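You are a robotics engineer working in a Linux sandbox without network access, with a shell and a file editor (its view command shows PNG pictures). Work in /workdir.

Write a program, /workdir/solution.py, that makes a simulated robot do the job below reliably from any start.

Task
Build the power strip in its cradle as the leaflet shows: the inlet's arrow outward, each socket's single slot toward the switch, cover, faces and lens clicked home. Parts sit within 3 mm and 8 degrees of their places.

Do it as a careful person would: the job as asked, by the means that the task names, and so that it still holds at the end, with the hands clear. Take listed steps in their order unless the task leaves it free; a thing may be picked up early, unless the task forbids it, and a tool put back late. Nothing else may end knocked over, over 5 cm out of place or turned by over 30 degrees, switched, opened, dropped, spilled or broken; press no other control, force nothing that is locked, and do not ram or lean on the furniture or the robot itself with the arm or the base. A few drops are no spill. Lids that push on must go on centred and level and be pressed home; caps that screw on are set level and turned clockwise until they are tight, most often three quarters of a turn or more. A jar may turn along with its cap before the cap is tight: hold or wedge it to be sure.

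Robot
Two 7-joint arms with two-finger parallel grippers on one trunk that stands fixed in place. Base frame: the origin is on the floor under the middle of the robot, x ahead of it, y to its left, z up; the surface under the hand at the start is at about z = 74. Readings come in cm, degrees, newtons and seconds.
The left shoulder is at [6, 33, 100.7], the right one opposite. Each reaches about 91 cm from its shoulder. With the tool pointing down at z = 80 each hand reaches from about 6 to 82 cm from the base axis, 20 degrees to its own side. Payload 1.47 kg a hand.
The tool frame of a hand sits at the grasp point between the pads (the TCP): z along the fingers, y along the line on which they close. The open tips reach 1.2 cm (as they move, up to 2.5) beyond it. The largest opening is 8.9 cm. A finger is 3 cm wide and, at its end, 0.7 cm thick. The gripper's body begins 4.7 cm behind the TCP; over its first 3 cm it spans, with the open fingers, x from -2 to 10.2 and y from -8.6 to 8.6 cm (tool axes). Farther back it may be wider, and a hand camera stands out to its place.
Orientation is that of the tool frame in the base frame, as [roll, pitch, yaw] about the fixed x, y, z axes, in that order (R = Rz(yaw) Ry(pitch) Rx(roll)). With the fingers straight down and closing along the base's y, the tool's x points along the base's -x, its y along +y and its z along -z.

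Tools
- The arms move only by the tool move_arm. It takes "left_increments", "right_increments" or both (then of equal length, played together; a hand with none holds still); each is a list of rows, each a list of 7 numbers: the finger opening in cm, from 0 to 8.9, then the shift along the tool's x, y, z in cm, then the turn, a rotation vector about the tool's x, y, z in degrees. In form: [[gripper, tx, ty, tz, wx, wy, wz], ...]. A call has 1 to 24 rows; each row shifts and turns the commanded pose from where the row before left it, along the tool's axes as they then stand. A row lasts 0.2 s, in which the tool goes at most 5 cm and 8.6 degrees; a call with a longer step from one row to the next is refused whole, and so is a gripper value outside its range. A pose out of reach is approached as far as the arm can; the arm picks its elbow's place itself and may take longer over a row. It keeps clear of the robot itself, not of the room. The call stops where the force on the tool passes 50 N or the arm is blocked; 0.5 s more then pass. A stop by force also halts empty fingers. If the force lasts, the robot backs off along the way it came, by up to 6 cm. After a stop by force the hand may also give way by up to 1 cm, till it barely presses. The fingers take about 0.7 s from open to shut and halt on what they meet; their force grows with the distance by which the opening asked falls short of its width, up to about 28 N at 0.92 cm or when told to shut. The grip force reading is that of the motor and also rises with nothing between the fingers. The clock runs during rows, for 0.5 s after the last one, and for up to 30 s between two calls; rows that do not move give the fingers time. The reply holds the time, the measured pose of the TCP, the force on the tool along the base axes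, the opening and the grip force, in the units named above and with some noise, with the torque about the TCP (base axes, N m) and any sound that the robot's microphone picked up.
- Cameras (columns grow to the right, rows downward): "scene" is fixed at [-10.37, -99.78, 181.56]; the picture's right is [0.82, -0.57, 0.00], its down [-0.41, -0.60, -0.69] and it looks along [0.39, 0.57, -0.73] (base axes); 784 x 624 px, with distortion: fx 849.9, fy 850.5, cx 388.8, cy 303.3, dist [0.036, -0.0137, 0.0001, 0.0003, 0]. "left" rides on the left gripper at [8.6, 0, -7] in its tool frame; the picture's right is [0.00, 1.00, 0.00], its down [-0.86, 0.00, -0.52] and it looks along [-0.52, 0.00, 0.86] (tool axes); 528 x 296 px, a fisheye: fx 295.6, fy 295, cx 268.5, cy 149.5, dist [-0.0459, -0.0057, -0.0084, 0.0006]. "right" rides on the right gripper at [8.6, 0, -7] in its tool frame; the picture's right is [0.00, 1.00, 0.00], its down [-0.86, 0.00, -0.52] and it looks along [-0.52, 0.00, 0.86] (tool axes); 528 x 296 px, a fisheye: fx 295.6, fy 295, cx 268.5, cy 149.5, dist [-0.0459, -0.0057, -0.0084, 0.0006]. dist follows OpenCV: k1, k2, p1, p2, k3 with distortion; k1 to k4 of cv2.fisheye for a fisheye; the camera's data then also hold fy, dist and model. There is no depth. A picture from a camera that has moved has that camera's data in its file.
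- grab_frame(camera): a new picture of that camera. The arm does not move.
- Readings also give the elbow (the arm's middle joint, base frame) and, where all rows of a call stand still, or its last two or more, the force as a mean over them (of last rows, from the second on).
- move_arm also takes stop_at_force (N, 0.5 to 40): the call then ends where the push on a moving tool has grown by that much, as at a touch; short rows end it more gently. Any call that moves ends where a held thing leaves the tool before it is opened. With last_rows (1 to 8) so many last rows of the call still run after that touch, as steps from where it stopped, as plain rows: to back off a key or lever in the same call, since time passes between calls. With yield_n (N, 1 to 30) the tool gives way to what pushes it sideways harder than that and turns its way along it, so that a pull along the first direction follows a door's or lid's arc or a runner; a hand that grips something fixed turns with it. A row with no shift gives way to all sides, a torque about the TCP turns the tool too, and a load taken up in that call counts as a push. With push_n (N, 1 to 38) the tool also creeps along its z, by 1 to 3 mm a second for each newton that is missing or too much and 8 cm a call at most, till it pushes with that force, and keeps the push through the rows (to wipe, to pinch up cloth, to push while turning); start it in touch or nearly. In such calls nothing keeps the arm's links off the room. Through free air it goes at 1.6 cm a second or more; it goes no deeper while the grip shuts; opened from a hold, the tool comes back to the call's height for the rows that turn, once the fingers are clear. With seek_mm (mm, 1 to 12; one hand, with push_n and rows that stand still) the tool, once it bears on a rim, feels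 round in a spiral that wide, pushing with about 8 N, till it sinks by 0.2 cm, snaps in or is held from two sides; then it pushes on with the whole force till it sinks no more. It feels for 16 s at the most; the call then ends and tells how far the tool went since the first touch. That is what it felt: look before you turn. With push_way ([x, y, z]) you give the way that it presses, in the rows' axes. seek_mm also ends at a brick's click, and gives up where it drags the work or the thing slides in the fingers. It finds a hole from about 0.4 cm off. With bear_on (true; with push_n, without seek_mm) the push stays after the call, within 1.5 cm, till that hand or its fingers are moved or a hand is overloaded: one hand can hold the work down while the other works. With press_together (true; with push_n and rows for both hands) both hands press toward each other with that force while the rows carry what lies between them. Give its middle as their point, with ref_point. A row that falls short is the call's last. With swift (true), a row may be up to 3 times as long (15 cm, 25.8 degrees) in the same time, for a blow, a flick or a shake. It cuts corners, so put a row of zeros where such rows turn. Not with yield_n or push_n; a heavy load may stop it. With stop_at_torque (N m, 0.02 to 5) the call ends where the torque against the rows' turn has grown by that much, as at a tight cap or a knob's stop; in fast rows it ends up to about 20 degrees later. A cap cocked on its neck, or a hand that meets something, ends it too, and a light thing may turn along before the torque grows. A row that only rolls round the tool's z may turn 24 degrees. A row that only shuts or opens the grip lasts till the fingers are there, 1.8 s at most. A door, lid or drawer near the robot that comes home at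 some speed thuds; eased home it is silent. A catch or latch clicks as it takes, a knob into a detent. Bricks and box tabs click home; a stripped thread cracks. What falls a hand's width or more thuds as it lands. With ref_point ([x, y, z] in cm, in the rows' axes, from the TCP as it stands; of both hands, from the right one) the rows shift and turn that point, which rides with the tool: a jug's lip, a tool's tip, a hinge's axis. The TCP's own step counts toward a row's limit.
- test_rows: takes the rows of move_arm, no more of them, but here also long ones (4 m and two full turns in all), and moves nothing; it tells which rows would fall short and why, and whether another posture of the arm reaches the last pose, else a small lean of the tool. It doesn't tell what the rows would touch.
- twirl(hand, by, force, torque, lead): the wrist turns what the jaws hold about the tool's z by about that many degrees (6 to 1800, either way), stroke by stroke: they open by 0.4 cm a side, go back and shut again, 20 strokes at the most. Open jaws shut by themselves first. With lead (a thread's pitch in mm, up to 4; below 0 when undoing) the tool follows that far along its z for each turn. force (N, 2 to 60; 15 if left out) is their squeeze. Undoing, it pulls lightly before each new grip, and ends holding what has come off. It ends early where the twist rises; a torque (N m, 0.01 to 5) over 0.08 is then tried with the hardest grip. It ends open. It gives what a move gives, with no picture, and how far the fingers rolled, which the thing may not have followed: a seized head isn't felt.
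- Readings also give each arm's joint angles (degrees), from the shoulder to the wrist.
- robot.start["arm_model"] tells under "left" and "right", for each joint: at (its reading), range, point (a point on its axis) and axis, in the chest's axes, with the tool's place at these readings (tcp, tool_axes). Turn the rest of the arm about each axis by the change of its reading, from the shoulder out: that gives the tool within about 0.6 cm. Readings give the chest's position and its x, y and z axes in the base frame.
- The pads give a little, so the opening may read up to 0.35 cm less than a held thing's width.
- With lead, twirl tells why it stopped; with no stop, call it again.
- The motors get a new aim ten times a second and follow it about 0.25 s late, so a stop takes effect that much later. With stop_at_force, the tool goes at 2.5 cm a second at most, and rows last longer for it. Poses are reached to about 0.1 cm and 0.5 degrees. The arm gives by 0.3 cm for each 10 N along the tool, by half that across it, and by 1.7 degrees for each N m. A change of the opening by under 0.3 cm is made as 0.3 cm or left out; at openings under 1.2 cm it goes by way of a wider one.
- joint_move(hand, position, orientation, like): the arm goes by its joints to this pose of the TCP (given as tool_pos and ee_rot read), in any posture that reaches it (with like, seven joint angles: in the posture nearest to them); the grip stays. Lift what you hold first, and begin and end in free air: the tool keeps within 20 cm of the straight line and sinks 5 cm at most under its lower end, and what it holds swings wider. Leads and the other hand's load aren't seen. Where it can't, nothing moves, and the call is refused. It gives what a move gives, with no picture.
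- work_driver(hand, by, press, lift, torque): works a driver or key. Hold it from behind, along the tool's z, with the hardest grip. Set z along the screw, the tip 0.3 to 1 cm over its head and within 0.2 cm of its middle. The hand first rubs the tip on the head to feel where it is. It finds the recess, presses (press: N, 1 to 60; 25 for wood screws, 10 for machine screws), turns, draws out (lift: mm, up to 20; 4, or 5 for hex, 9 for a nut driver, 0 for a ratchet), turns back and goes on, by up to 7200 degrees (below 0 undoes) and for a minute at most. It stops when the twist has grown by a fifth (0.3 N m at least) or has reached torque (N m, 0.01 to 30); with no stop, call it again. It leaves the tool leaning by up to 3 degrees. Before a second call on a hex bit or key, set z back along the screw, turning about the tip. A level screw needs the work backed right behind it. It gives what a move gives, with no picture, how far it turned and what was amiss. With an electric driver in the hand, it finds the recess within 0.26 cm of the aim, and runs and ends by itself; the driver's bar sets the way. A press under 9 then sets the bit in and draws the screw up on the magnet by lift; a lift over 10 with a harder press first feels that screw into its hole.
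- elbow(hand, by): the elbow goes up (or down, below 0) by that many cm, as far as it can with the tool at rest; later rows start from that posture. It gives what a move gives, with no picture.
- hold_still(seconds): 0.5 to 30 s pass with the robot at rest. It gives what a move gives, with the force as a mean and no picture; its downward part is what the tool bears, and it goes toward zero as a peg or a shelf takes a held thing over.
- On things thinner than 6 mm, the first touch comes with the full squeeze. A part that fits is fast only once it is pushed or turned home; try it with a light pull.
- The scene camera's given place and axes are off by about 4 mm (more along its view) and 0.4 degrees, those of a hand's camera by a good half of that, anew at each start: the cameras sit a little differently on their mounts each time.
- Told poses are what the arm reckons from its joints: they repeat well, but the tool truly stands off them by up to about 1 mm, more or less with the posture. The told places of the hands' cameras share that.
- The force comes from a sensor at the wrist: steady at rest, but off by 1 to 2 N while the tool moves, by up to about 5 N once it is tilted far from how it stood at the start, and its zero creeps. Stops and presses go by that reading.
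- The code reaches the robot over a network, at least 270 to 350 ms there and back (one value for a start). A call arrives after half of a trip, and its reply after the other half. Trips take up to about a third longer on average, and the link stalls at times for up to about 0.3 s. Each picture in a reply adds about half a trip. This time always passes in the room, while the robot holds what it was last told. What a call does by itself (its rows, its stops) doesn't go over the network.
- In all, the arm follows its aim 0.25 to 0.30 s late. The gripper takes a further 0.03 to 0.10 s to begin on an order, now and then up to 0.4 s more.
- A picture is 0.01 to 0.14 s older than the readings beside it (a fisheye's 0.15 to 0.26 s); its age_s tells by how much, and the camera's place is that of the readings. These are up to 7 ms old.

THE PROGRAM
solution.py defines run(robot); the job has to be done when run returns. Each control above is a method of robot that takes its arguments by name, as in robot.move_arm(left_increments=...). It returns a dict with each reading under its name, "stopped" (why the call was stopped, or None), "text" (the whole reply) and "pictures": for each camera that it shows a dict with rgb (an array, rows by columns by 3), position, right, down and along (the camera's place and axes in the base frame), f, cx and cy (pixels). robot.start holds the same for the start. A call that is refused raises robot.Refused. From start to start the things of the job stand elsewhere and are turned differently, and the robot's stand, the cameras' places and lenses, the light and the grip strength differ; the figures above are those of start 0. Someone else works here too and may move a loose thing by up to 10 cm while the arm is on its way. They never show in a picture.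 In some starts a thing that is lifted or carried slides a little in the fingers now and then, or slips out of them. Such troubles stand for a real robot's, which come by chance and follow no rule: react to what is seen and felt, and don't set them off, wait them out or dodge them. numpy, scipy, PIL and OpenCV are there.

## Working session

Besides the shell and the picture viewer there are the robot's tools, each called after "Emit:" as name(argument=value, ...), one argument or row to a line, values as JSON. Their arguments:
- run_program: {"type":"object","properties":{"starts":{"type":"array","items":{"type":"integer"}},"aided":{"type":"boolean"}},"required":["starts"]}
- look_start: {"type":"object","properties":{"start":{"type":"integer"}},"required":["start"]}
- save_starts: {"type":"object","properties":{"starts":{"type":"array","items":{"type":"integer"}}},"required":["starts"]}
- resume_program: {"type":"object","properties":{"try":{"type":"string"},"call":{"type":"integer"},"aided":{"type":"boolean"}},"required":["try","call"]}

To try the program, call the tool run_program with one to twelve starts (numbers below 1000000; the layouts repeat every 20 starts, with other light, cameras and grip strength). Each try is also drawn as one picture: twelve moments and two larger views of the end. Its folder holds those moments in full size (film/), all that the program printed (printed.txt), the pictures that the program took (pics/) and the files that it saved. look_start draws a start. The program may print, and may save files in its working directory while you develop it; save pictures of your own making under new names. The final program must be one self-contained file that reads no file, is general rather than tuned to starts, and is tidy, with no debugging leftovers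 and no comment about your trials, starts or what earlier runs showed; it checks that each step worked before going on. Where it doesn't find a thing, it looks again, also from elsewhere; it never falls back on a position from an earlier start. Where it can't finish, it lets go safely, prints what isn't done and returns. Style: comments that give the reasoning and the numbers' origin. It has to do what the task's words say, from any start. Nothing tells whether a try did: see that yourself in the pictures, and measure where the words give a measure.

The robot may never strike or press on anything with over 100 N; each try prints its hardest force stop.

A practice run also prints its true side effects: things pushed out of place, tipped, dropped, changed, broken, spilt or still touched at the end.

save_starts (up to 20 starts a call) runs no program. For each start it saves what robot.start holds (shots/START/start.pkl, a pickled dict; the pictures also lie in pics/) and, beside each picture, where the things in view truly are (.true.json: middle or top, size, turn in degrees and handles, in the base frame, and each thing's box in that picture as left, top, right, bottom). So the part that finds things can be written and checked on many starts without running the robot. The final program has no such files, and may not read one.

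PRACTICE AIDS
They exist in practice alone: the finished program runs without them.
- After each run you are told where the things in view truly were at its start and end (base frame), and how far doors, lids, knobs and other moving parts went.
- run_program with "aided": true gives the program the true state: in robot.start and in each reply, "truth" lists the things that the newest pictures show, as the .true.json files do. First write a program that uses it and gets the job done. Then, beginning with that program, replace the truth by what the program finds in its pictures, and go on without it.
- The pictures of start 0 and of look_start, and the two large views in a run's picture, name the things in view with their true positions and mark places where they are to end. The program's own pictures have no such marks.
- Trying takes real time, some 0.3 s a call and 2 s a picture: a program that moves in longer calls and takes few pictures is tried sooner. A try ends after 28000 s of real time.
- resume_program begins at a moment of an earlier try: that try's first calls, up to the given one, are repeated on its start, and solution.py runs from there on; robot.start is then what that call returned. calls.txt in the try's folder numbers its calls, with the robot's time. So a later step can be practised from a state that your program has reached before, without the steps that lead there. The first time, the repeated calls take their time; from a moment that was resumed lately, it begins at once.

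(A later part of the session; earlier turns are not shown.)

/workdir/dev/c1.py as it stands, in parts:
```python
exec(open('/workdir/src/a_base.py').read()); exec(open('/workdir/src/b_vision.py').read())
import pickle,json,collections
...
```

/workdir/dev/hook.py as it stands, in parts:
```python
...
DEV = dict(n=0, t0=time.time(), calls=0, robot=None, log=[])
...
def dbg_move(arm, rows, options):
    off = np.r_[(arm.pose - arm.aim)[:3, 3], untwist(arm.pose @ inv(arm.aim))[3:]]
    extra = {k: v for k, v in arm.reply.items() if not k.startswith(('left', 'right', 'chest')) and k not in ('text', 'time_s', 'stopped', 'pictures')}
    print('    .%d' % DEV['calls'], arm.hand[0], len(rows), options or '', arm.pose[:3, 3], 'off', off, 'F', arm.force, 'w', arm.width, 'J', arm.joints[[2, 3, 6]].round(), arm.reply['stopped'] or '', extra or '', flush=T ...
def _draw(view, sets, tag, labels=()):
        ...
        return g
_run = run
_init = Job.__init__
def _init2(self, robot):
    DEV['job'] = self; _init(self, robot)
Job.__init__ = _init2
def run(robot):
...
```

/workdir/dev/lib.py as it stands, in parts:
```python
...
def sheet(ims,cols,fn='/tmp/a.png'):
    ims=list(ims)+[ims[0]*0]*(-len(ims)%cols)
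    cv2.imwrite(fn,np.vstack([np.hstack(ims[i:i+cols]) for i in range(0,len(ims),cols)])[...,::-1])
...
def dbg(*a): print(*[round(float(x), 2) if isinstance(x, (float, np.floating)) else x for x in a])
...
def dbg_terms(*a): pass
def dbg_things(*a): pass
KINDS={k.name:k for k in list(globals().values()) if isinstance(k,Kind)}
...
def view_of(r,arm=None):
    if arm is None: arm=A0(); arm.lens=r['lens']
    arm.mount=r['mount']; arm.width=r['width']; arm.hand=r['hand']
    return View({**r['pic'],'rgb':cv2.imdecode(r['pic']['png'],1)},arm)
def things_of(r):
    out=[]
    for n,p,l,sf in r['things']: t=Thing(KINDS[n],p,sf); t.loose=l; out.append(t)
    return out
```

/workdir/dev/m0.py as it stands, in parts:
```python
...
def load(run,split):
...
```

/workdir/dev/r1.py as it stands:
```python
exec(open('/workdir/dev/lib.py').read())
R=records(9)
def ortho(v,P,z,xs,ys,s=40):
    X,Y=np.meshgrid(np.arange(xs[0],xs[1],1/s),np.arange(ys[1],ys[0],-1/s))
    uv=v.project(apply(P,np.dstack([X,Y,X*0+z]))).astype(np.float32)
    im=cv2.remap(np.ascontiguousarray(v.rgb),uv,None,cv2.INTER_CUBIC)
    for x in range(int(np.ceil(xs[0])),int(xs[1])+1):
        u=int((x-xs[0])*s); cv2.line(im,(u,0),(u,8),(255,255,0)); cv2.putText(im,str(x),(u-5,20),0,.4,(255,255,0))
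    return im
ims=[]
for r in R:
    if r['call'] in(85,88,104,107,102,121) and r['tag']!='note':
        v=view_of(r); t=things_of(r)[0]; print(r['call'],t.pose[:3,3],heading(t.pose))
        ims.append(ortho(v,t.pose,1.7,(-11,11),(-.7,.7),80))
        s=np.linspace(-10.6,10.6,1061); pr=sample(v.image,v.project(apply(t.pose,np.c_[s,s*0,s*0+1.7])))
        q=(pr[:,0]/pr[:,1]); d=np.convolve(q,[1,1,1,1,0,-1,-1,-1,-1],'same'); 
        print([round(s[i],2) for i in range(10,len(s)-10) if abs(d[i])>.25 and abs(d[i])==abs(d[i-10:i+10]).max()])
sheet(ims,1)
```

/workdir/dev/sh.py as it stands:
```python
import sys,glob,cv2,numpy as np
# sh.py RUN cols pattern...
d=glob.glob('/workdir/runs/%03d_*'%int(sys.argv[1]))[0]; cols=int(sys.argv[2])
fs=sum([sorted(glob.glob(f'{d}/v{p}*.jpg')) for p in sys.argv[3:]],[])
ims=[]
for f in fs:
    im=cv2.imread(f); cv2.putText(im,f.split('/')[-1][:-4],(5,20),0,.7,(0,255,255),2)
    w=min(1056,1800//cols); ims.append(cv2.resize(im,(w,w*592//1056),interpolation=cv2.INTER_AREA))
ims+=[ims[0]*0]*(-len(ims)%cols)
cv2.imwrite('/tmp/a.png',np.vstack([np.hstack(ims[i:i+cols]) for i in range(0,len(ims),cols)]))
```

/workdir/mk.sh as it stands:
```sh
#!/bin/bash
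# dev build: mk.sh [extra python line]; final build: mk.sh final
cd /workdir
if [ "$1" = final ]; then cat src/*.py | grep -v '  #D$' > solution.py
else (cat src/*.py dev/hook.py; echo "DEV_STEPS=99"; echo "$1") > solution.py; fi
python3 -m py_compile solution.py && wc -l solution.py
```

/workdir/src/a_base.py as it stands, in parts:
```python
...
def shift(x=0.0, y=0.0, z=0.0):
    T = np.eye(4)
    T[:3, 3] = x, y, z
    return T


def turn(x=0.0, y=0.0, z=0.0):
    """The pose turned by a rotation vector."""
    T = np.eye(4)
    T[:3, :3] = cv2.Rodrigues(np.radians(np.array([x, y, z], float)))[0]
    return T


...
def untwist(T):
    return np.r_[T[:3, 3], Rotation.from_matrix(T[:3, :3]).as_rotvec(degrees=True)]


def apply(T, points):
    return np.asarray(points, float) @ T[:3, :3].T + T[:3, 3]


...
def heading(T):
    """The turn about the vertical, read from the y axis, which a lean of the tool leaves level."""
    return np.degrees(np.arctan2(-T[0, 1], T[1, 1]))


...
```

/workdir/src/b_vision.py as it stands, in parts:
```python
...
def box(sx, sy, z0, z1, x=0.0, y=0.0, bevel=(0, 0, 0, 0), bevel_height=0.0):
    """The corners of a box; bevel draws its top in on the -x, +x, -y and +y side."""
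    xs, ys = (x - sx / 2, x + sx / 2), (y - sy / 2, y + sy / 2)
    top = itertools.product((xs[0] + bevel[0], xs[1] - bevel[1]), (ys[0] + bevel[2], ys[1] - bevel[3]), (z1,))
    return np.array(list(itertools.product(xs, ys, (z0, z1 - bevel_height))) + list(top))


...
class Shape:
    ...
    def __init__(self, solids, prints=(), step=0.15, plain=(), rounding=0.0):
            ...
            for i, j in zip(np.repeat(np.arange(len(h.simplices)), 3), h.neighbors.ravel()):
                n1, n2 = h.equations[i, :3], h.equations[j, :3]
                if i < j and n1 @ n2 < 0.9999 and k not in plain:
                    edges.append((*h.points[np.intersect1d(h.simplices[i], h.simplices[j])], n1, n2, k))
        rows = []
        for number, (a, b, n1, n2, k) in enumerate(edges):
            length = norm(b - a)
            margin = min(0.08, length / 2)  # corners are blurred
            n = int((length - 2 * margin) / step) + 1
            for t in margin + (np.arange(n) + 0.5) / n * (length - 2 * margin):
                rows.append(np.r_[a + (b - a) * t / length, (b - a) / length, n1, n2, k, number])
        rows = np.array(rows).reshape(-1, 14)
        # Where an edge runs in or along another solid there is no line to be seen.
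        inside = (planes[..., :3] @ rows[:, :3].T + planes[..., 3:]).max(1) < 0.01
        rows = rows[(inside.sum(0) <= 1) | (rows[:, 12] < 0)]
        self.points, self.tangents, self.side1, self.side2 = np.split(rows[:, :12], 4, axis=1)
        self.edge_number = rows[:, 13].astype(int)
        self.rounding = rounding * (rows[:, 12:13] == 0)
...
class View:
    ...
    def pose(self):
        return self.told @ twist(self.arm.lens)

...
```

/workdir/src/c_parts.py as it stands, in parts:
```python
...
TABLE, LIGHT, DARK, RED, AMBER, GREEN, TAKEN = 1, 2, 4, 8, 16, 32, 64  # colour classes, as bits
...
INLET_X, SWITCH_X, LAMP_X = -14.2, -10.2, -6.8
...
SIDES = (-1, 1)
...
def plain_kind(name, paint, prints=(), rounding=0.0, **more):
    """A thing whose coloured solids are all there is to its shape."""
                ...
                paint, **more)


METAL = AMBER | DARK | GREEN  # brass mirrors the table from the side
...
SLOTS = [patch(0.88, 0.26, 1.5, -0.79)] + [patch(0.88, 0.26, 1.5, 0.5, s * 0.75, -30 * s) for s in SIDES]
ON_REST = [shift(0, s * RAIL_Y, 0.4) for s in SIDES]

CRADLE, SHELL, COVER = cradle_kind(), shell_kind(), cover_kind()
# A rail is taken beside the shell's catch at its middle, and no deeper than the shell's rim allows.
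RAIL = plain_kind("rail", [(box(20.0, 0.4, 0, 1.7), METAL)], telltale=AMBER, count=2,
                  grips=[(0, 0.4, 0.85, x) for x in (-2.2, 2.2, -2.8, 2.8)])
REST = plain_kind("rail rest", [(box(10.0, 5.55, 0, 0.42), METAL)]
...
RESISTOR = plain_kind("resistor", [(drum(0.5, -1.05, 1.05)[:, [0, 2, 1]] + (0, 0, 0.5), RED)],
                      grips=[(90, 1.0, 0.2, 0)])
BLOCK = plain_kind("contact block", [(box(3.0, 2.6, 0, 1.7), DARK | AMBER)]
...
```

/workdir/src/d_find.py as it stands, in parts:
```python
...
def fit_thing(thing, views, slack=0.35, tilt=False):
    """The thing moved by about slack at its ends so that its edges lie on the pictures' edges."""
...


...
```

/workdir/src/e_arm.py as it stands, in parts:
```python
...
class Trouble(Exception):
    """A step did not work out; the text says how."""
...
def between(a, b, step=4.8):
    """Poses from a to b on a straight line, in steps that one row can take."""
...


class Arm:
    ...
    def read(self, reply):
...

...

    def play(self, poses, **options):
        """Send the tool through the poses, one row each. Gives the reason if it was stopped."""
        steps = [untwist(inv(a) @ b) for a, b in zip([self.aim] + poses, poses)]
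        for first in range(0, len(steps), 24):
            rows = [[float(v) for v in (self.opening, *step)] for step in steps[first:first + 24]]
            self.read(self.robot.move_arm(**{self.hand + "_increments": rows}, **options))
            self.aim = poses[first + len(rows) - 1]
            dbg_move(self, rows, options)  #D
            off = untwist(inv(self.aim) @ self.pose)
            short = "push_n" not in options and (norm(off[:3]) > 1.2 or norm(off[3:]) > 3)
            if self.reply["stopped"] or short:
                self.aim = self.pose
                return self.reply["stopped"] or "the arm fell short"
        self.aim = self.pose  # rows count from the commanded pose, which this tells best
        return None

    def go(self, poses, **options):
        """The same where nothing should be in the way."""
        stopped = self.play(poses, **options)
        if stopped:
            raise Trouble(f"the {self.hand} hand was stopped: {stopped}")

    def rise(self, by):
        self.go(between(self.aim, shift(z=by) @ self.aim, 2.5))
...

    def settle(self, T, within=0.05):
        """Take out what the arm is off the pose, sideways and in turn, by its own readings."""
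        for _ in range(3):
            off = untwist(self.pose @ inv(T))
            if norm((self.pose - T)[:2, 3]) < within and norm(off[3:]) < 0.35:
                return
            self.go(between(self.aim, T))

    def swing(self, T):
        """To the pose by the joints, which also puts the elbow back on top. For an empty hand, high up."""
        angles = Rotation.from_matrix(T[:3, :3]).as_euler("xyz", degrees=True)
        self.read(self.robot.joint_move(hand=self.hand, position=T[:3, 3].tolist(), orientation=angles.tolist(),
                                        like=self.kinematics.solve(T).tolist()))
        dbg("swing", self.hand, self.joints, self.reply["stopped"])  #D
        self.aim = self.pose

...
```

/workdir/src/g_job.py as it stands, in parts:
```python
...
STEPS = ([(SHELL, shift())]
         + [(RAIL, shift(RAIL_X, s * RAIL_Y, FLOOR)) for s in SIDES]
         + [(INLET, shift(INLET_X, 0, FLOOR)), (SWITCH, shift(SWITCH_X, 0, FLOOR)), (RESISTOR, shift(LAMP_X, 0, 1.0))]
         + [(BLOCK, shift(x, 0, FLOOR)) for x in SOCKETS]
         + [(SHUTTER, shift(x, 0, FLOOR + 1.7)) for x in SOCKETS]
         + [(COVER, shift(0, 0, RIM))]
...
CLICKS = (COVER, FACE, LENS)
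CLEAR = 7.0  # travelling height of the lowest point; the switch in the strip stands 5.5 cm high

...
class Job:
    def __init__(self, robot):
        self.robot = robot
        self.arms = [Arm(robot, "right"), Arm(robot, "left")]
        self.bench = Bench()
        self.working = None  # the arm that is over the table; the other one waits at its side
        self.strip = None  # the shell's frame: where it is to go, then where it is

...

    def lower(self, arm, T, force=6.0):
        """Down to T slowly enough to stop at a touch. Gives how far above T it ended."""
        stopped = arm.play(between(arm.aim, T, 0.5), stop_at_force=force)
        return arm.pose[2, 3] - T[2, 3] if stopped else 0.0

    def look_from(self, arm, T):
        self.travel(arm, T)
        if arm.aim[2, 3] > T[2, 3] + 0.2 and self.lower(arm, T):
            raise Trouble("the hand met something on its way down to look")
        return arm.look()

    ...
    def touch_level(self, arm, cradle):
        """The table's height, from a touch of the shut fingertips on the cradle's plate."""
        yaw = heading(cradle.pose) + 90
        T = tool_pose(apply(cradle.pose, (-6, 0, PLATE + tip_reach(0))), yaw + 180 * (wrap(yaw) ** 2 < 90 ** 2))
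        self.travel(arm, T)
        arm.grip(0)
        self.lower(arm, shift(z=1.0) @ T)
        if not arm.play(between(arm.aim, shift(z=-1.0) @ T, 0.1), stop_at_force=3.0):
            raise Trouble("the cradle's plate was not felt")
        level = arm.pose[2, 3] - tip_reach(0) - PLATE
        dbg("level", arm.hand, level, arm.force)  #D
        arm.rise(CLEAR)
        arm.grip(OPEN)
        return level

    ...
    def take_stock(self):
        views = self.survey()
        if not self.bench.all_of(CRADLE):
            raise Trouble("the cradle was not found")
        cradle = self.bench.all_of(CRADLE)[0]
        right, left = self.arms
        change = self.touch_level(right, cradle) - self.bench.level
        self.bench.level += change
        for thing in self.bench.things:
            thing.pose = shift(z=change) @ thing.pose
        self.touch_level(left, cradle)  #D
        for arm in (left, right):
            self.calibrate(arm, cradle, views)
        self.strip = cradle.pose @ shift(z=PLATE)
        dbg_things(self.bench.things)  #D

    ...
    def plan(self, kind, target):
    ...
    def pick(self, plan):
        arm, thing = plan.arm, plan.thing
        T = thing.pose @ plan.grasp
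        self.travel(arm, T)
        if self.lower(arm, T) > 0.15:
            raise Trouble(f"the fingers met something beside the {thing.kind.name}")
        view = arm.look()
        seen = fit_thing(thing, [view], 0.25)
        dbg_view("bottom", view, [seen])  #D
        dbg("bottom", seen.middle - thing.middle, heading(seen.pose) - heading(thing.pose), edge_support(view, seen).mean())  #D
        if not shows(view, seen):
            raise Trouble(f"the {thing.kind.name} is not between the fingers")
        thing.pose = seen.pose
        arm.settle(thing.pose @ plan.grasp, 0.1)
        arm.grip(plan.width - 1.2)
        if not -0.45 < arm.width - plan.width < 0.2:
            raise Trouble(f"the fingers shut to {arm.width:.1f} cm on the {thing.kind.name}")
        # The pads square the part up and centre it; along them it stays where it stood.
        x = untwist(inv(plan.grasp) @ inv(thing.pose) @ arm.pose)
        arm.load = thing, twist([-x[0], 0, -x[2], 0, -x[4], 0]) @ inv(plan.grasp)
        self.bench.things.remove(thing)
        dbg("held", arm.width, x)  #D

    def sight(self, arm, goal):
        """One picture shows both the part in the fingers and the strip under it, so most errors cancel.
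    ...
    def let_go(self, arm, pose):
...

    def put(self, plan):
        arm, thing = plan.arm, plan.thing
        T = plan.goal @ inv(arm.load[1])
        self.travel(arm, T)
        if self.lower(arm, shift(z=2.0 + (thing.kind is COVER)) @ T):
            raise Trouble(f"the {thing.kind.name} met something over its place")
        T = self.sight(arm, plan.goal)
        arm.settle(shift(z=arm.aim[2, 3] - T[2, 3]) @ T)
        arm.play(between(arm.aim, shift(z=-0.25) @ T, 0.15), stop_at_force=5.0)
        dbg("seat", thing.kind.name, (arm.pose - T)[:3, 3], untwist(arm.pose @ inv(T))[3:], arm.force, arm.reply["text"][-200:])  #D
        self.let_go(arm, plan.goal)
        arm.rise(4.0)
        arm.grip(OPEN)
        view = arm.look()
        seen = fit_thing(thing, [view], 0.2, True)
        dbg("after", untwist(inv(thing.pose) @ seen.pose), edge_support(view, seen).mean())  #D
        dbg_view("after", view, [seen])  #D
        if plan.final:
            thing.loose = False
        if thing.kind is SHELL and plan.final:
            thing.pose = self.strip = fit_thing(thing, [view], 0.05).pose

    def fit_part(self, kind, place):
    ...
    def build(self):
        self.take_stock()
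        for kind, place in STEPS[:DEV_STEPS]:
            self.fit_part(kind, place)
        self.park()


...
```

View /tmp/a.png

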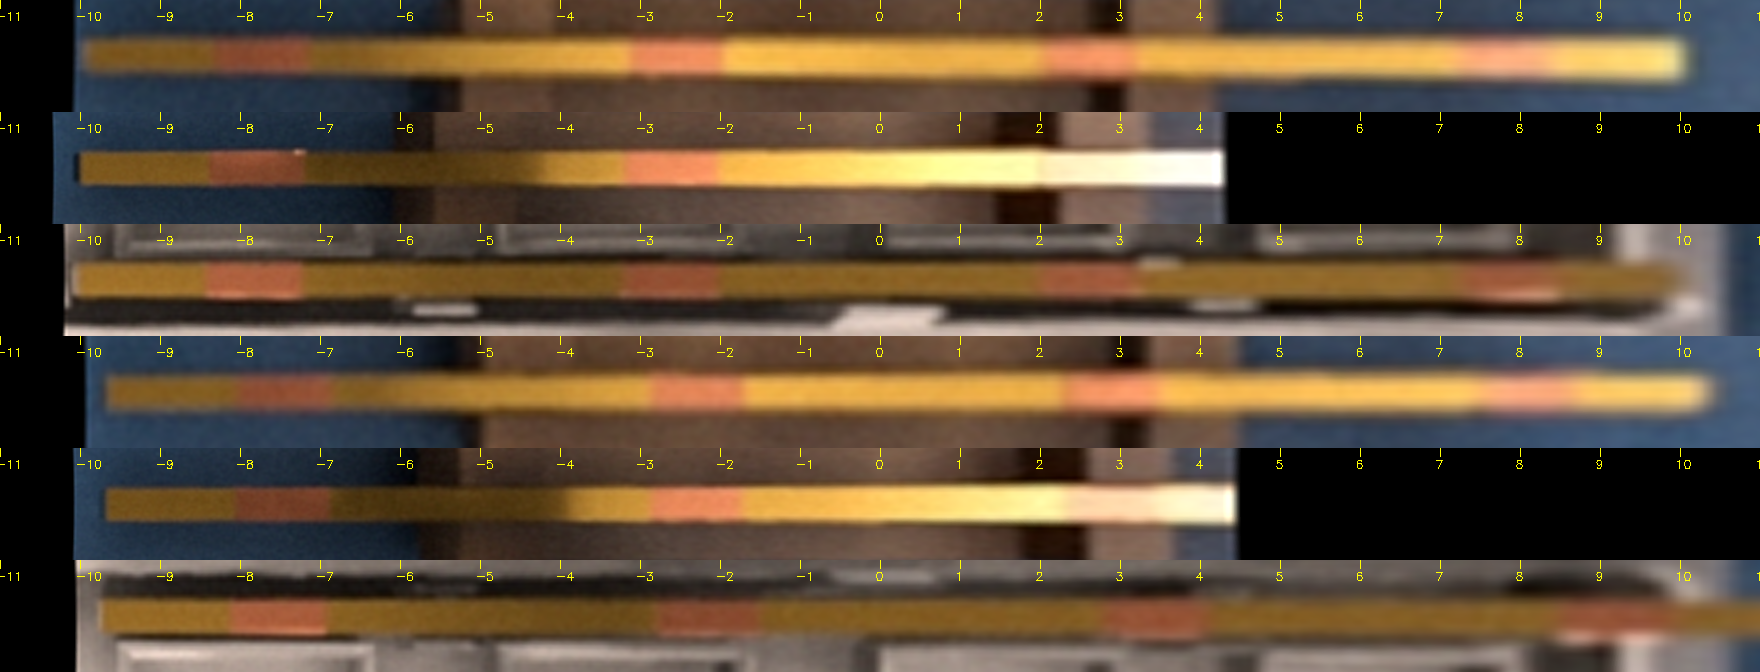

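```bash
cd /workdir && cat > dev/r2.py <<'E'
exec(open('/workdir/dev/r1.py').read().split('ims=[]')[0])
ims=[]
for r in R:
    if r['call'] in(70,82,95,134,142,156) and r['tag']!='note':
        v=view_of(r)
        t=[t for t in things_of(r) if t.kind is SHELL]
        t=t[0] if t else last
        last=t=fit_thing(t,[v],.2); print(r['call'],t.pose[:3,3],heading(t.pose),apply(inv(t.pose),v.pose[:3,3]))
        im=ortho(v,t.pose,1.0,(-11.7,-2.7),(-3,3),66); im2=ortho(v,t.pose,1.0,(12.5,16.5),(-3,3),66)
        ims.append(np.hstack([im,im2]))
sheet(ims,2)
E
python3 dev/r2.py
```

```text
70 [ 40.32 -25.5   74.  ] -86.6766614960694 [-8.51  0.12  9.31]
82 [ 56.79 -13.47  74.75] -90.29341646778101 [-8.18  0.05 13.42]
95 [ 56.84 -13.43  74.75] -90.12238186133625 [-5.43 -1.85 12.6 ]
134 [ 56.89 -13.45  74.75] -90.05943513018134 [-14.2   -8.44  13.49]
142 [ 56.92 -13.47  74.75] -90.08743978488286 [-14.16  -8.54  15.26]
156 [ 56.81 -13.42  74.75] -90.11737371558935 [-18.53  -0.11  14.32]
```

View /tmp/a.png

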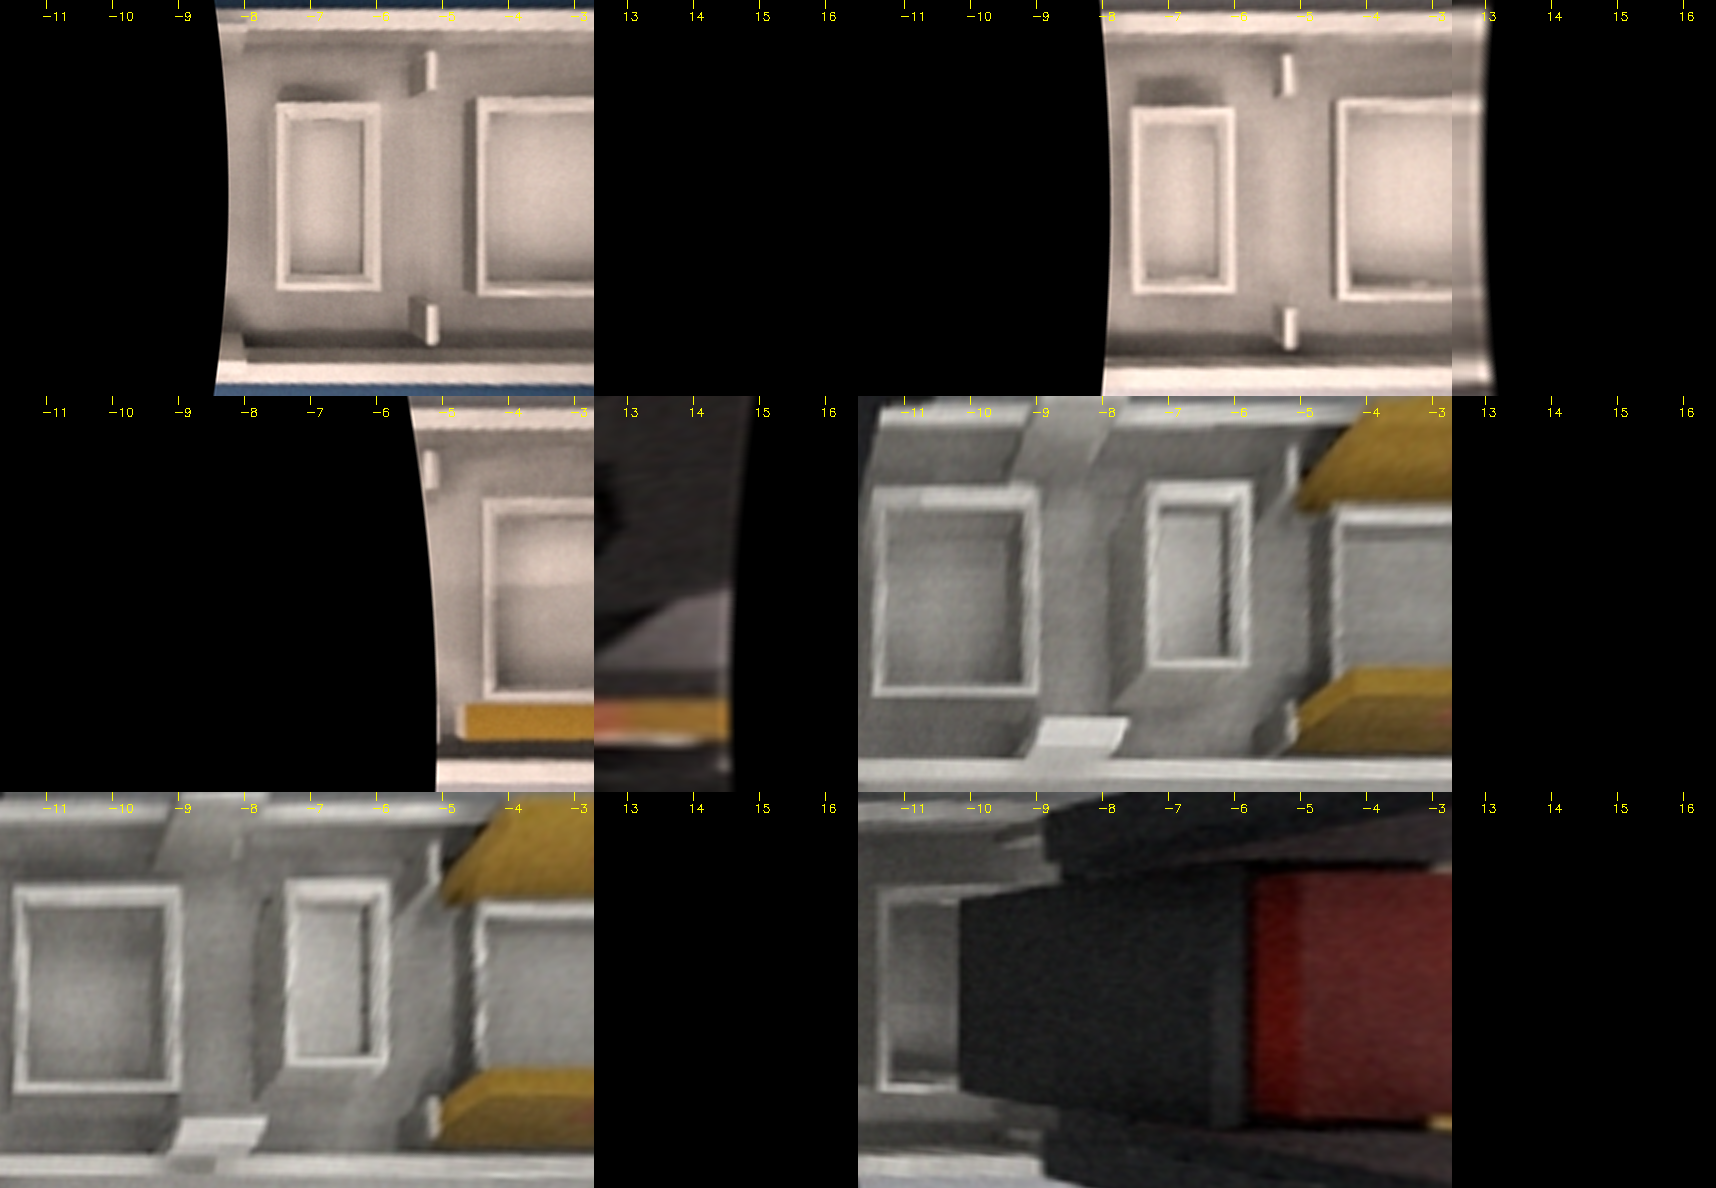

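```bash
cd /workdir && python3 - <<'E'
def sub(f,a,b):
    s=open(f).read(); assert s.count(a)==1,(f,a,s.count(a)); open(f,'w').write(s.replace(a,b))
sub('src/b_vision.py','''            n = int((length - 2 * margin) / step) + 1
''','''            n = max(int((length - 2 * margin) / step) + 1, 3 * (k < 0))
''')
sub('src/c_parts.py','''RAIL = plain_kind("rail", [(box(20.0, 0.4, 0, 1.7), METAL)], telltale=AMBER, count=2,
                  grips=''','''RAIL = plain_kind("rail", [(box(20.0, 0.4, 0, 1.7), METAL)], BANDS, telltale=AMBER, count=2,
                  grips=''')
sub('src/c_parts.py','''ON_REST =''','''BANDS = [np.array([(s * x, u * 0.2, 1.7) for u in SIDES]) for x in (2.0, 3.2, 7.2, 8.4, 10.0) for s in SIDES]
ON_REST =''')
sub('src/c_parts.py','grips=[(90, 1.0, 0.2, 0)]','grips=[(90, 1.0, 0.27, 0)]')
sub('src/g_job.py','shift(LAMP_X, 0, 1.0)','shift(LAMP_X, 0, 1.15)')
s=open('src/e_arm.py').read()
a=s.index('    def play('); b=s.index('    def go(')
s=s[:a]+'''    def play(self, poses, **options):
        """Send the tool through the poses, one row each. Gives the reason if it was stopped."""
        steps = [untwist(inv(a) @ b) for a, b in zip([self.aim] + poses, poses)]
        for first in range(0, len(steps), 24):
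            rows = [[float(v) for v in (self.opening, *step)] for step in steps[first:first + 24]]
            self.read(self.robot.move_arm(**{self.hand + "_increments": rows}, **options))
            self.aim = poses[first + len(rows) - 1]
            dbg_move(self, rows, options)  #D
            off = untwist(inv(self.pose) @ self.aim)
            stopped = self.reply["stopped"] or (norm(off[:3]) > 1.2 or norm(off[3:]) > 3) and "the arm fell short"
            if stopped:
                break
        # Rows count from the commanded pose, which is not told. The arm leaves steps under 0.08 cm and
        # 0.5 degrees for later, so that much of the difference from the reading is still owed.
        if stopped and "stop_at_force" in options:
            self.aim = shift(z=self.pose[2, 3] - self.aim[2, 3]) @ self.aim
        elif stopped:
            self.aim = self.pose
        elif norm(steps[-1][:3]) > 0.1:
            self.aim = self.pose @ turn(*np.clip(off[3:], -0.4, 0.4))
        return stopped

'''+s[b:]
a=s.index('    def settle('); b=s.index('    def swing(')
s=s[:a]+'''    def sink(self, T, force, beyond=0.0, step=0.5):
        """Line up over T and go down to it, or beyond it, till the push has grown by force.

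        Gives how far above T the tool is then.
        """
        over = shift(z=self.aim[2, 3] - T[2, 3] - 0.15) @ T
        self.play(between(self.aim, over) + between(over, shift(z=-beyond) @ T, step), stop_at_force=force)
        return self.pose[2, 3] - T[2, 3]

'''+s[b:]
open('src/e_arm.py','w').write(s)

s=open('src/g_job.py').read()
a=s.index('    def lower('); b=s.index('    def look_from(')
s=s[:a]+s[b:]
s=s.replace('''        if arm.aim[2, 3] > T[2, 3] + 0.2 and self.lower(arm, T):''','''        if arm.aim[2, 3] > T[2, 3] + 0.3 and arm.sink(T, TOUCH) > 0.4:''')
s=s.replace('''        self.lower(arm, shift(z=1.0) @ T)
        if not arm.play(between(arm.aim, shift(z=-1.0) @ T, 0.1), stop_at_force=3.0):
''','''        arm.sink(shift(z=1.0) @ T, TOUCH)
        if abs(arm.sink(T, 3.0, beyond=1.0, step=0.1)) > 0.8:
''')
s=s.replace('''        self.touch_level(left, cradle)  #D
''','')
s=s.replace('''        if self.lower(arm, T) > 0.15:''','''        if arm.sink(T, TOUCH) > 0.3:''')
s=s.replace('''        arm.settle(thing.pose @ plan.grasp, 0.1)
''','''        T = thing.pose @ plan.grasp
        if norm((arm.pose - T)[:3, 3]) > 0.15:
            arm.go([shift(z=0.3) @ T, T])
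''')
s=s.replace('''CLEAR = 7.0''','''TOUCH = 6.0  # newtons; the force reading is off by up to 2 while the tool moves
CLEAR = 7.0''')
a=s.index('        if self.lower(arm, shift(z=2.0'); b=s.index('        self.let_go(arm, plan.goal)')
s=s[:a]+'''        if arm.sink(shift(z=2.0 + (thing.kind is COVER)) @ T, TOUCH) > 0.4:
            raise Trouble(f"the {thing.kind.name} met something over its place")
        T = self.sight(arm, plan.goal)
        high = arm.sink(T, TOUCH, beyond=0.6, step=0.25)
        dbg("seat", thing.kind.name, (arm.pose - T)[:3, 3], untwist(arm.pose @ inv(T))[3:], arm.force)  #D
        if plan.final and (high > 0.15 or thing.kind in CLICKS):
            T = shift(*(arm.pose - T)[:2, 3]) @ T
            high = arm.sink(T, 30.0, beyond=2.4, step=0.4)
            dbg("pressed", thing.kind.name, (arm.pose - T)[:3, 3], untwist(arm.pose @ inv(T))[3:], arm.force)  #D
'''+s[b:]
s=s.replace('''        self.take_stock()
        for kind, place in STEPS[:DEV_STEPS]:
            self.fit_part(kind, place)
''','''        if self.strip is None:  #D
            self.take_stock()
        while self.done < len(STEPS):
            if self.done >= DEV_STEPS: break  #D
            dbg_state(self)  #D
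            self.fit_part(*STEPS[self.done])
            self.done += 1
''')
s=s.replace('''        self.strip = None  #''','''        self.done = 0  # how many of the leaflet's steps
        self.strip = None  #''')
open('src/g_job.py','w').write(s)

s=open('dev/hook.py').read()
s=s.replace("""if not k.startswith(('left', 'right', 'chest')) and""","""if not k.startswith(('left', 'right', 'chest', 'stopped in')) and""").replace("arm.reply['stopped'] or ''","(arm.reply['stopped'] or '').replace('the force on the tool changed by as much as was asked; the commanded pose now lies on the row\\'s line, as far along as the tool got','F')")
s=s.replace('''_run = run
''','''import io, base64
class _P(pickle.Pickler):
    def persistent_id(s, o):
        if isinstance(o, _Robot): return 'robot'
        if isinstance(o, Kind): return 'kind:' + o.name
        if isinstance(o, type) and o.__module__ == Job.__module__: return 'cls:' + o.__name__
class _U(pickle.Unpickler):
    def persistent_load(s, i):
        if i == 'robot': return DEV['robot']
        if i[:4] == 'cls:': return globals()[i[4:]]
        return next(k for k in globals().values() if isinstance(k, Kind) and k.name == i[5:])
def dbg_state(job):
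    with open('state%04d.pkl' % DEV['calls'], 'wb') as f: _P(f).dump(job.__dict__)
    dbg('STATE step', job.done, 'time', max(a.reply['time_s'] for a in job.arms))
RESUME = None
_run = run
''')
s=s.replace('''    DEV['job'] = self; _init(self, robot)
''','''    DEV['job'] = self; DEV['robot'] = robot
    if RESUME:
        import zlib
        self.__dict__.update(_U(io.BytesIO(zlib.decompress(base64.b64decode(RESUME[1])))).load()); DEV['calls'] = RESUME[0]
    else: _init(self, robot)
''')
open('dev/hook.py','w').write(s)
E
cat > res.sh <<'E'
#!/bin/bash
# res.sh RUN CALL [extra line]: dev build that goes on from that run's saved state
cd /workdir; ./mk.sh "$3"
python3 - $1 $2 >> solution.py <<'P'
import sys,glob,base64,zlib
f=glob.glob('/workdir/runs/%03d_*/state%04d.pkl'%(int(sys.argv[1]),int(sys.argv[2])))[0]
print('RESUME=(%d,%r)'%(int(sys.argv[2]),base64.b64encode(zlib.compress(open(f,'rb').read())).decode()))
P
E
chmod +x res.sh; sed -i 's/^def dbg_things(\*a): pass/&\ndef dbg_state(*a): pass/' dev/lib.py; ./mk.sh
```

```text
1398 solution.py
```

Emit:
run_program(
  starts=[0],
)

```text
start 0: the program ran to its end; ended at 467 s after 225 calls; force stops 0; side effects: none; picture: runs/014_start0/film.png
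truly, at the start (base frame, cm): lower shell middle [40.3, -25.5, 74.9], turned -87.0 degrees; contact rail middle [58.4, -50.0, 75.2], turned -7.0 degrees; contact rail middle [57.9, -53.8, 75.2], turned -7.0 degrees; mains inlet middle [61.4, 33.9, 75.5], turned 78.0 degrees; rocker switch middle [52.7, 10.0, 76.2], turned -101.0 degrees; sleeved resistor middle [67.9, 30.0, 74.5], turned 147.0 degrees; contact block middle [42.5, 17.1, 75.0], turned 23.0 degrees; safety shutter middle [48.5, 39.6, 74.6], turned -105.0 degrees; contact block middle [45.3, -4.8, 75.0], turned 168.0 degrees; safety shutter middle [67.7, 25.3, 74.6], turned 52.0 degrees; contact block middle [75.3, -11.7, 75.0], turned 23.0 degrees; safety shutter middle [43.1, 24.2, 74.6], turned 93.0 degrees; contact block middle [41.3, 8.3, 75.0], turned -60.0 degrees; safety shutter middle [66.9, 20.4, 74.6], turned -70.0 degrees; strip cover middle [67.7, -8.0, 75.5], turned -91.0 degrees; socket face middle [74.0, -33.1, 74.7], turned -24.0 degrees
truly, at the end (base frame, cm): lower shell middle [56.8, -13.4, 75.7], turned -90.0 degrees; contact rail middle [58.8, -18.5, 75.9], turned 90.0 degrees; contact rail middle [55.0, -18.5, 75.9], turned 90.0 degrees; mains inlet middle [56.9, 0.8, 76.6], turned -90.0 degrees; rocker switch middle [56.9, -3.3, 77.3], turned 90.0 degrees; sleeved resistor middle [56.8, -6.7, 76.4], turned -90.0 degrees; contact block middle [56.9, -16.1, 76.1], turned 90.0 degrees; safety shutter middle [48.5, 39.6, 74.6], turned -105.0 degrees; contact block middle [57.0, -10.9, 76.4], turned -90.0 degrees; safety shutter middle [67.7, 25.3, 74.6], turned 52.0 degrees; contact block middle [75.3, -11.7, 75.0], turned 23.0 degrees; safety shutter middle [43.1, 24.2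, 74.6], turned 93.0 degrees; contact block middle [56.9, -21.3, 76.1], turned -90.0 degrees; safety shutter middle [66.9, 20.4, 74.6], turned -70.0 degrees; strip cover middle [67.7, -8.0, 75.5], turned -91.0 degrees; socket face middle [74.0, -33.1, 74.7], turned -24.0 degrees
2  0.  -0.3] w 4.8 J [ 38. 109.  34.]  
    .210 r 13 {'stop_at_force': 6.0} [41.31  8.32 77.26] off [ 0.01  0.07 -0.06 -0.09 -0.05  0.15] F [-0.2  0.  -0.1] w 4.8 J [ 34. 110.  37.]  
[211] bottom [0.02 0.   0.  ] -0.23 0.63
    .212 r 1  [41.32  8.31 77.28] off [ 0.01 -0.01  0.02 -0.09 -0.05  0.15] F [-0.1  0.1  0.3] w 3.0 J [ 34. 110.  37.]  
[212] held 3.0 [ 0.03 -0.05  0.04 -0.1   0.   -0.38]
    .213 r 3  [41.3   8.25 84.29] off [-0.01 -0.07  0.01 -0.14  0.03  0.15] F [ 0.  -0.1 -0.5] w 3.0 J [ 38. 109.  33.]  
    .214 r 8  [ 56.85 -21.14  84.29] off [ 0.04  0.11  0.01 -0.    0.1   0.36] F [-0.3  0.2 -0.2] w 3.0 J [ 27. 114.  22.]  
    .215 r 9 {'stop_at_force': 6.0} [ 56.79 -21.27  80.25] off [-0.02 -0.02 -0.08 -0.1   0.    0.26] F [-0.1  0.  -0.2] w 3.0 J [ 26. 116.  24.]  
[216] sight [-0.03  0.    0.    0.02 -0.29 -0.01  0.02 -0.07  0.03] [ 2.72  0.88  3.25 28.32 40.55 25.6   0.32  0.52  2.15] [[171, 108], [422, 348], [552, 392], [135, 114], [265, 168], [0, 0], [33, 33], [60, 48], [207, 87], [190, 145]]
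    .217 r 11 {'stop_at_force': 6.0} [ 56.88 -21.3   78.65] off [ 0.03  0.02  0.92 -0.08  0.39  0.24] F [-0.1 -0.1 -0.2] w 3.0 J [ 25. 116.  25.] stopped in row 10 (right hand): F 
[217] seat contact block [0.03 0.02 0.32] [-0.08  0.39  0.24] [-0.1 -0.1 -0.2]
    .218 r 8 {'stop_at_force': 30.0} [ 56.89 -21.3   78.36] off [ 0.01  0.    2.43 -0.08  0.19  0.24] F [-0.9 -0.1  1. ] w 3.0 J [ 25. 116.  25.] stopped in row 7 (right hand): F 
[218] pressed contact block [0.01 0.   0.03] [-0.08  0.19  0.24] [-0.9 -0.1  1. ]
    .219 r 1  [ 56.91 -21.29  78.3 ] off [ 0.03  0.01 -0.06 -0.08  0.19  0.14] F [0.  0.2 0.8] w 3.68 J [ 25. 116.  25.]  
    .220 r 2  [ 56.9  -21.33  82.31] off [ 0.02 -0.03 -0.05 -0.08 -0.01  0.14] F [-0.1 -0.1 -0.4] w 3.68 J [ 26. 115.  23.]  
    .221 r 1  [ 56.92 -21.32  82.3 ] off [ 0.02  0.01 -0.01 -0.08 -0.01  0.14] F [-0.4 -0.1 -0.2] w 8.88 J [ 26. 115.  23.]  
[222] after [-0.08 -0.07  0.    0.51  0.5   0.55] 0.59
[222] STATE step 9 time 456.8
[222] PLAN contact block left [ 75.8  -11.51  75.04] yaw 112.09 lean 40.0 3.0 3.9 [ 44. -18.  74.] False
    .223 r 11  [ 32.94 -50.11 106.  ] off [-0.05 -0.09 -0.    0.12 -0.19  0.1 ] F [-0.1 -0.4  0.1] w 8.88 J [  4. 130.  -3.]  
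    .224 l 22  [ 75.62 -10.92  83.09] off [ 0.05  0.01  0.15 -0.09 -0.04 -0.09] F [ 0.  -0.5 -0.1] w 3.88 J [ 26.  48. -54.]  
[225] close contact block [ 75.45 -11.71  75.04] 22.74 0.57
Not done: no hand can get at the contact block
real time 404 cpu 19
```

```bash
cd /workdir && grep -v '^    \.' runs/014_start0/printed.txt | sed -n '/STATE/,$p' | cut -c1-200; python3 dev/sh.py 14 3 '1[89]*sight' '1[89]*after' '20*sight' '20*after' '21*sight' '22*' 
```

```text
[60] STATE step 0 time 127.6
[60] PLAN shell right [ 40.74 -25.07  74.85] yaw -86.97 lean -0.0 5.6 7.4 [ 56.82 -13.43  74.75] True
[63] close shell [ 40.32 -25.24  74.85] -86.81 0.71
[66] bottom [ 0.   -0.27  0.  ] 0.07 0.59
[68] held 5.6 [-0.06 -0.07 -0.02  0.2  -0.1   0.07]
[72] sight [ 0.03 -0.   -0.1   0.   -0.04 -0.03 -0.01  0.   -0.  ] [ 0.66  0.38  0.91 23.45 10.84  4.18  0.85  5.    6.65] [[462, 377], [72, 72]]
[73] seat shell [-0.    0.02  0.12] [-0.04  0.2   0.07] [-0.2 -0.2  0.4]
[77] after [ 0.03 -0.02  0.   -0.02 -0.37 -0.05] 0.71
[77] STATE step 1 time 159.3
[77] PLAN rail right [ 58.17 -53.81  75.25] yaw 172.89 lean -0.0 0.4 2.2 [ 54.88 -18.55  75.05] True
[80] close rail [ 57.92 -53.78  75.25] 173.4 0.83
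[83] bottom [ 0.03 -0.04 -0.  ] -0.21 0.78
[84] held 0.4 [-0.08 -0.04  0.01 -0.   -0.2  -0.2 ]
[88] sight [-0.02 -0.01  0.01 -0.   -0.14  0.03  0.08 -0.01 -0.02] [ 2.1   2.21  4.43 29.96 59.21 16.3   0.66  0.88  6.97] [[65, 60], [86, 40], [358, 279]]
[89] seat rail [-0.02  0.07  0.07] [0.06 0.1  0.05] [-0.3  0.3  1. ]
[93] after [-0.06 -0.35  0.   -1.13  0.41  0.05] 0.6
[93] STATE step 2 time 193.1
[93] PLAN rail right [ 58.75 -49.64  75.25] yaw 173.2 lean -0.0 0.4 2.2 [ 58.68 -18.56  75.05] True
[95] close rail [ 58.35 -49.98  75.25] 173.23 0.87
[98] bottom [ 0.06 -0.05 -0.  ] -0.13 0.68
[100] held 0.4 [ 0.07 -0.02 -0.05 -0.3  -0.1  -0.1 ]
[104] sight [-0.03  0.    0.    0.   -0.28  0.03  0.08 -0.02  0.  ] [ 1.87  2.21  4.45 29.96 50.81 16.22  0.56  0.95  6.34] [[64, 62], [91, 0], [285, 176], [130, 101]]
[105] seat rail [0.01 0.09 0.03] [-0.19  0.   -0.07] [-0.3 -0.1  0.1]
[109] after [-0.04  0.11  0.   -0.04 -0.18  0.07] 0.8
[109] STATE step 3 time 225.1
[109] PLAN inlet left [61.82 34.01 75.5 ] yaw 170.28 lean -0.0 2.2 4.0 [56.8   0.75 75.05] True
[111] swing right [-31.7 -31.3  -0.3 130.4  -0.3  80.8   0. ] None
[113] close inlet [61.43 33.96 75.5 ] 77.85 0.86
[117] bottom [ 0.02 -0.03 -0.  ] 0.47 0.76
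[118] held 2.2 [-0.05 -0.01 -0.03  0.   -0.2   0.72]
[122] sight [-0.16  0.03  0.05  0.    0.47  0.    0.17  0.07  0.11] [ 2.58  1.15  3.18 26.21 30.49 27.44  0.56  0.56  2.96] [[107, 106], [358, 259], [617, 437], [133, 131], [169, 156]]
[123] seat inlet [0.1  0.04 0.35] [-0.    0.37  0.14] [ 0.   0.  -0.4]
[124] pressed inlet [ 0.   -0.01 -0.04] [0.2  0.27 0.05] [-1.6  0.7  1. ]
[128] after [-0.07  0.12  0.   -1.77  0.13  0.32] 0.81
[128] STATE step 4 time 263.1
[128] PLAN switch left [53.24 10.12 76.2 ] yaw 77.86 lean -0.0 2.6 4.4 [56.8  -3.25 75.05] True
[130] close switch [52.73 10.03 76.2 ] 79.21 0.89
[134] bottom [ 0.04 -0.02 -0.  ] -0.15 0.84
[135] held 2.6 [ 0.08  0.    0.05 -0.1   0.2  -0.23]
[140] sight [ 0.07  0.03  0.07  0.11 -1.47 -0.    0.05  0.07  0.13] [ 2.73  0.77  3.51 19.42 26.34 26.91  0.45  0.51  4.01] [[168, 141], [242, 224], [294, 175], [56, 43], [34, 16], [132, 43]]
[141] seat switch [0.03 0.03 0.72] [0.13 0.01 0.13] [-0.2  0.1 -1.3]
[142] pressed switch [ 0.09 -0.05  0.22] [-0.07  0.01 -0.07] [ 0.2 -0.1  0.3]
[146] after [ 0.25  0.22  0.    0.53 -1.71  0.1 ] 0.74
[146] STATE step 5 time 296.1
[146] PLAN resistor left [68.  30.  74.5] yaw -122.86 lean -0.0 1.0 2.8 [56.8  -6.65 75.9 ] True
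[148] close resistor [67.94 30.01 74.5 ] 146.71 0.83
[152] bottom [-0.   -0.01 -0.  ] 0.19 0.76
[153] held 1.0 [-0.02  0.03 -0.04  0.1   0.    0.4 ]
[158] sight [-0.02  0.02 -0.   -0.   -0.17  0.01  0.17  0.04  0.13] [  4.44   3.97   4.83  30.   125.74  29.9    0.3    0.55   1.83] [[15, 11], [447, 280], [582, 452], [211, 180], [233, 192], [185, 68
[159] seat resistor [-0.01 -0.05  0.02] [-0.    0.03  0.02] [ 0.3 -0.2  0.2]
[163] after [ 0.01  0.03  0.   -3.76 -0.17 -0.59] 0.82
[163] STATE step 6 time 329.6
[163] PLAN contact block left [45.86 -4.69 75.04] yaw -102.03 lean -0.0 3.0 4.8 [ 56.79 -10.85  75.05] True
[166] close contact block [45.4  -4.84 75.04] 167.97 0.74
[170] bottom [-0.01 -0.01  0.  ] -0.12 0.69
[171] held 3.0 [ 0.08  0.03 -0.04 -0.1  -0.2   0.04]
[176] sight [0.38 0.04 0.   0.   0.57 0.02 0.16 0.08 0.14] [ 2.8   0.89  3.04 28.83 50.86 26.63  0.27  0.63  1.63] [[180, 120], [471, 281], [619, 474], [258, 223], [175, 157], [169, 154], [221, 93], [
[177] seat contact block [ 0.01 -0.08  0.88] [ 0.1   0.07 -0.1 ] [-0.3  0.   0.9]
[178] pressed contact block [ 0.04 -0.03  0.88] [ 0.1   0.07 -0.1 ] [-0.3  0.6  1. ]
[182] after [-0.02  0.14  0.    2.3  -0.35  0.15] 0.59
[182] STATE step 7 time 369.8
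[182] PLAN contact block left [42.54 17.22 75.04] yaw -66.94 lean -0.0 3.0 4.8 [ 56.79 -16.05  75.05] True
[186] close contact block [42.6  17.14 75.04] 22.63 0.69
[190] bottom [-0.   -0.04 -0.  ] 0.52 0.65
[191] held 3.0 [ 0.06  0.08 -0.02 -0.    0.    0.35]
[196] sight [-0.    0.04  0.01 -0.   -0.34  0.05  0.16  0.01  0.08] [ 2.72  0.91  3.39 28.29 48.36 25.61  0.27  0.62  1.81] [[170, 112], [444, 222], [592, 440], [264, 210], [159, 123], [42, 37], [219,
[197] seat contact block [-0.01  0.01  0.35] [ 0.1  -0.24  0.02] [0.4 0.1 0. ]
[198] pressed contact block [-0.01  0.02  0.06] [-0.1   0.06  0.02] [-0.6  1.3  1. ]
[202] after [-0.05  0.3   0.    2.7   0.63  0.07] 0.58
[202] STATE step 8 time 415.6
[202] PLAN contact block right [41.32  8.35 75.04] yaw -149.49 lean -0.0 3.0 4.8 [ 56.78 -21.25  75.05] True
[205] swing left [-31.6 -31.3  -0.5 130.6  -0.1  80.8   0.1] None
[207] close contact block [41.3   8.25 75.04] 120.75 0.68
[211] bottom [0.02 0.   0.  ] -0.23 0.63
[212] held 3.0 [ 0.03 -0.05  0.04 -0.1   0.   -0.38]
[216] sight [-0.03  0.    0.    0.02 -0.29 -0.01  0.02 -0.07  0.03] [ 2.72  0.88  3.25 28.32 40.55 25.6   0.32  0.52  2.15] [[171, 108], [422, 348], [552, 392], [135, 114], [265, 168], [0, 0], [33, 33
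[217] seat contact block [0.03 0.02 0.32] [-0.08  0.39  0.24] [-0.1 -0.1 -0.2]
[218] pressed contact block [0.01 0.   0.03] [-0.08  0.19  0.24] [-0.9 -0.1  1. ]
[222] after [-0.08 -0.07  0.    0.51  0.5   0.55] 0.59
[222] STATE step 9 time 456.8
[222] PLAN contact block left [ 75.8  -11.51  75.04] yaw 112.09 lean 40.0 3.0 3.9 [ 44. -18.  74.] False
[225] close contact block [ 75.45 -11.71  75.04] 22.74 0.57
Not done: no hand can get at the contact block
real time 404 cpu 19
```

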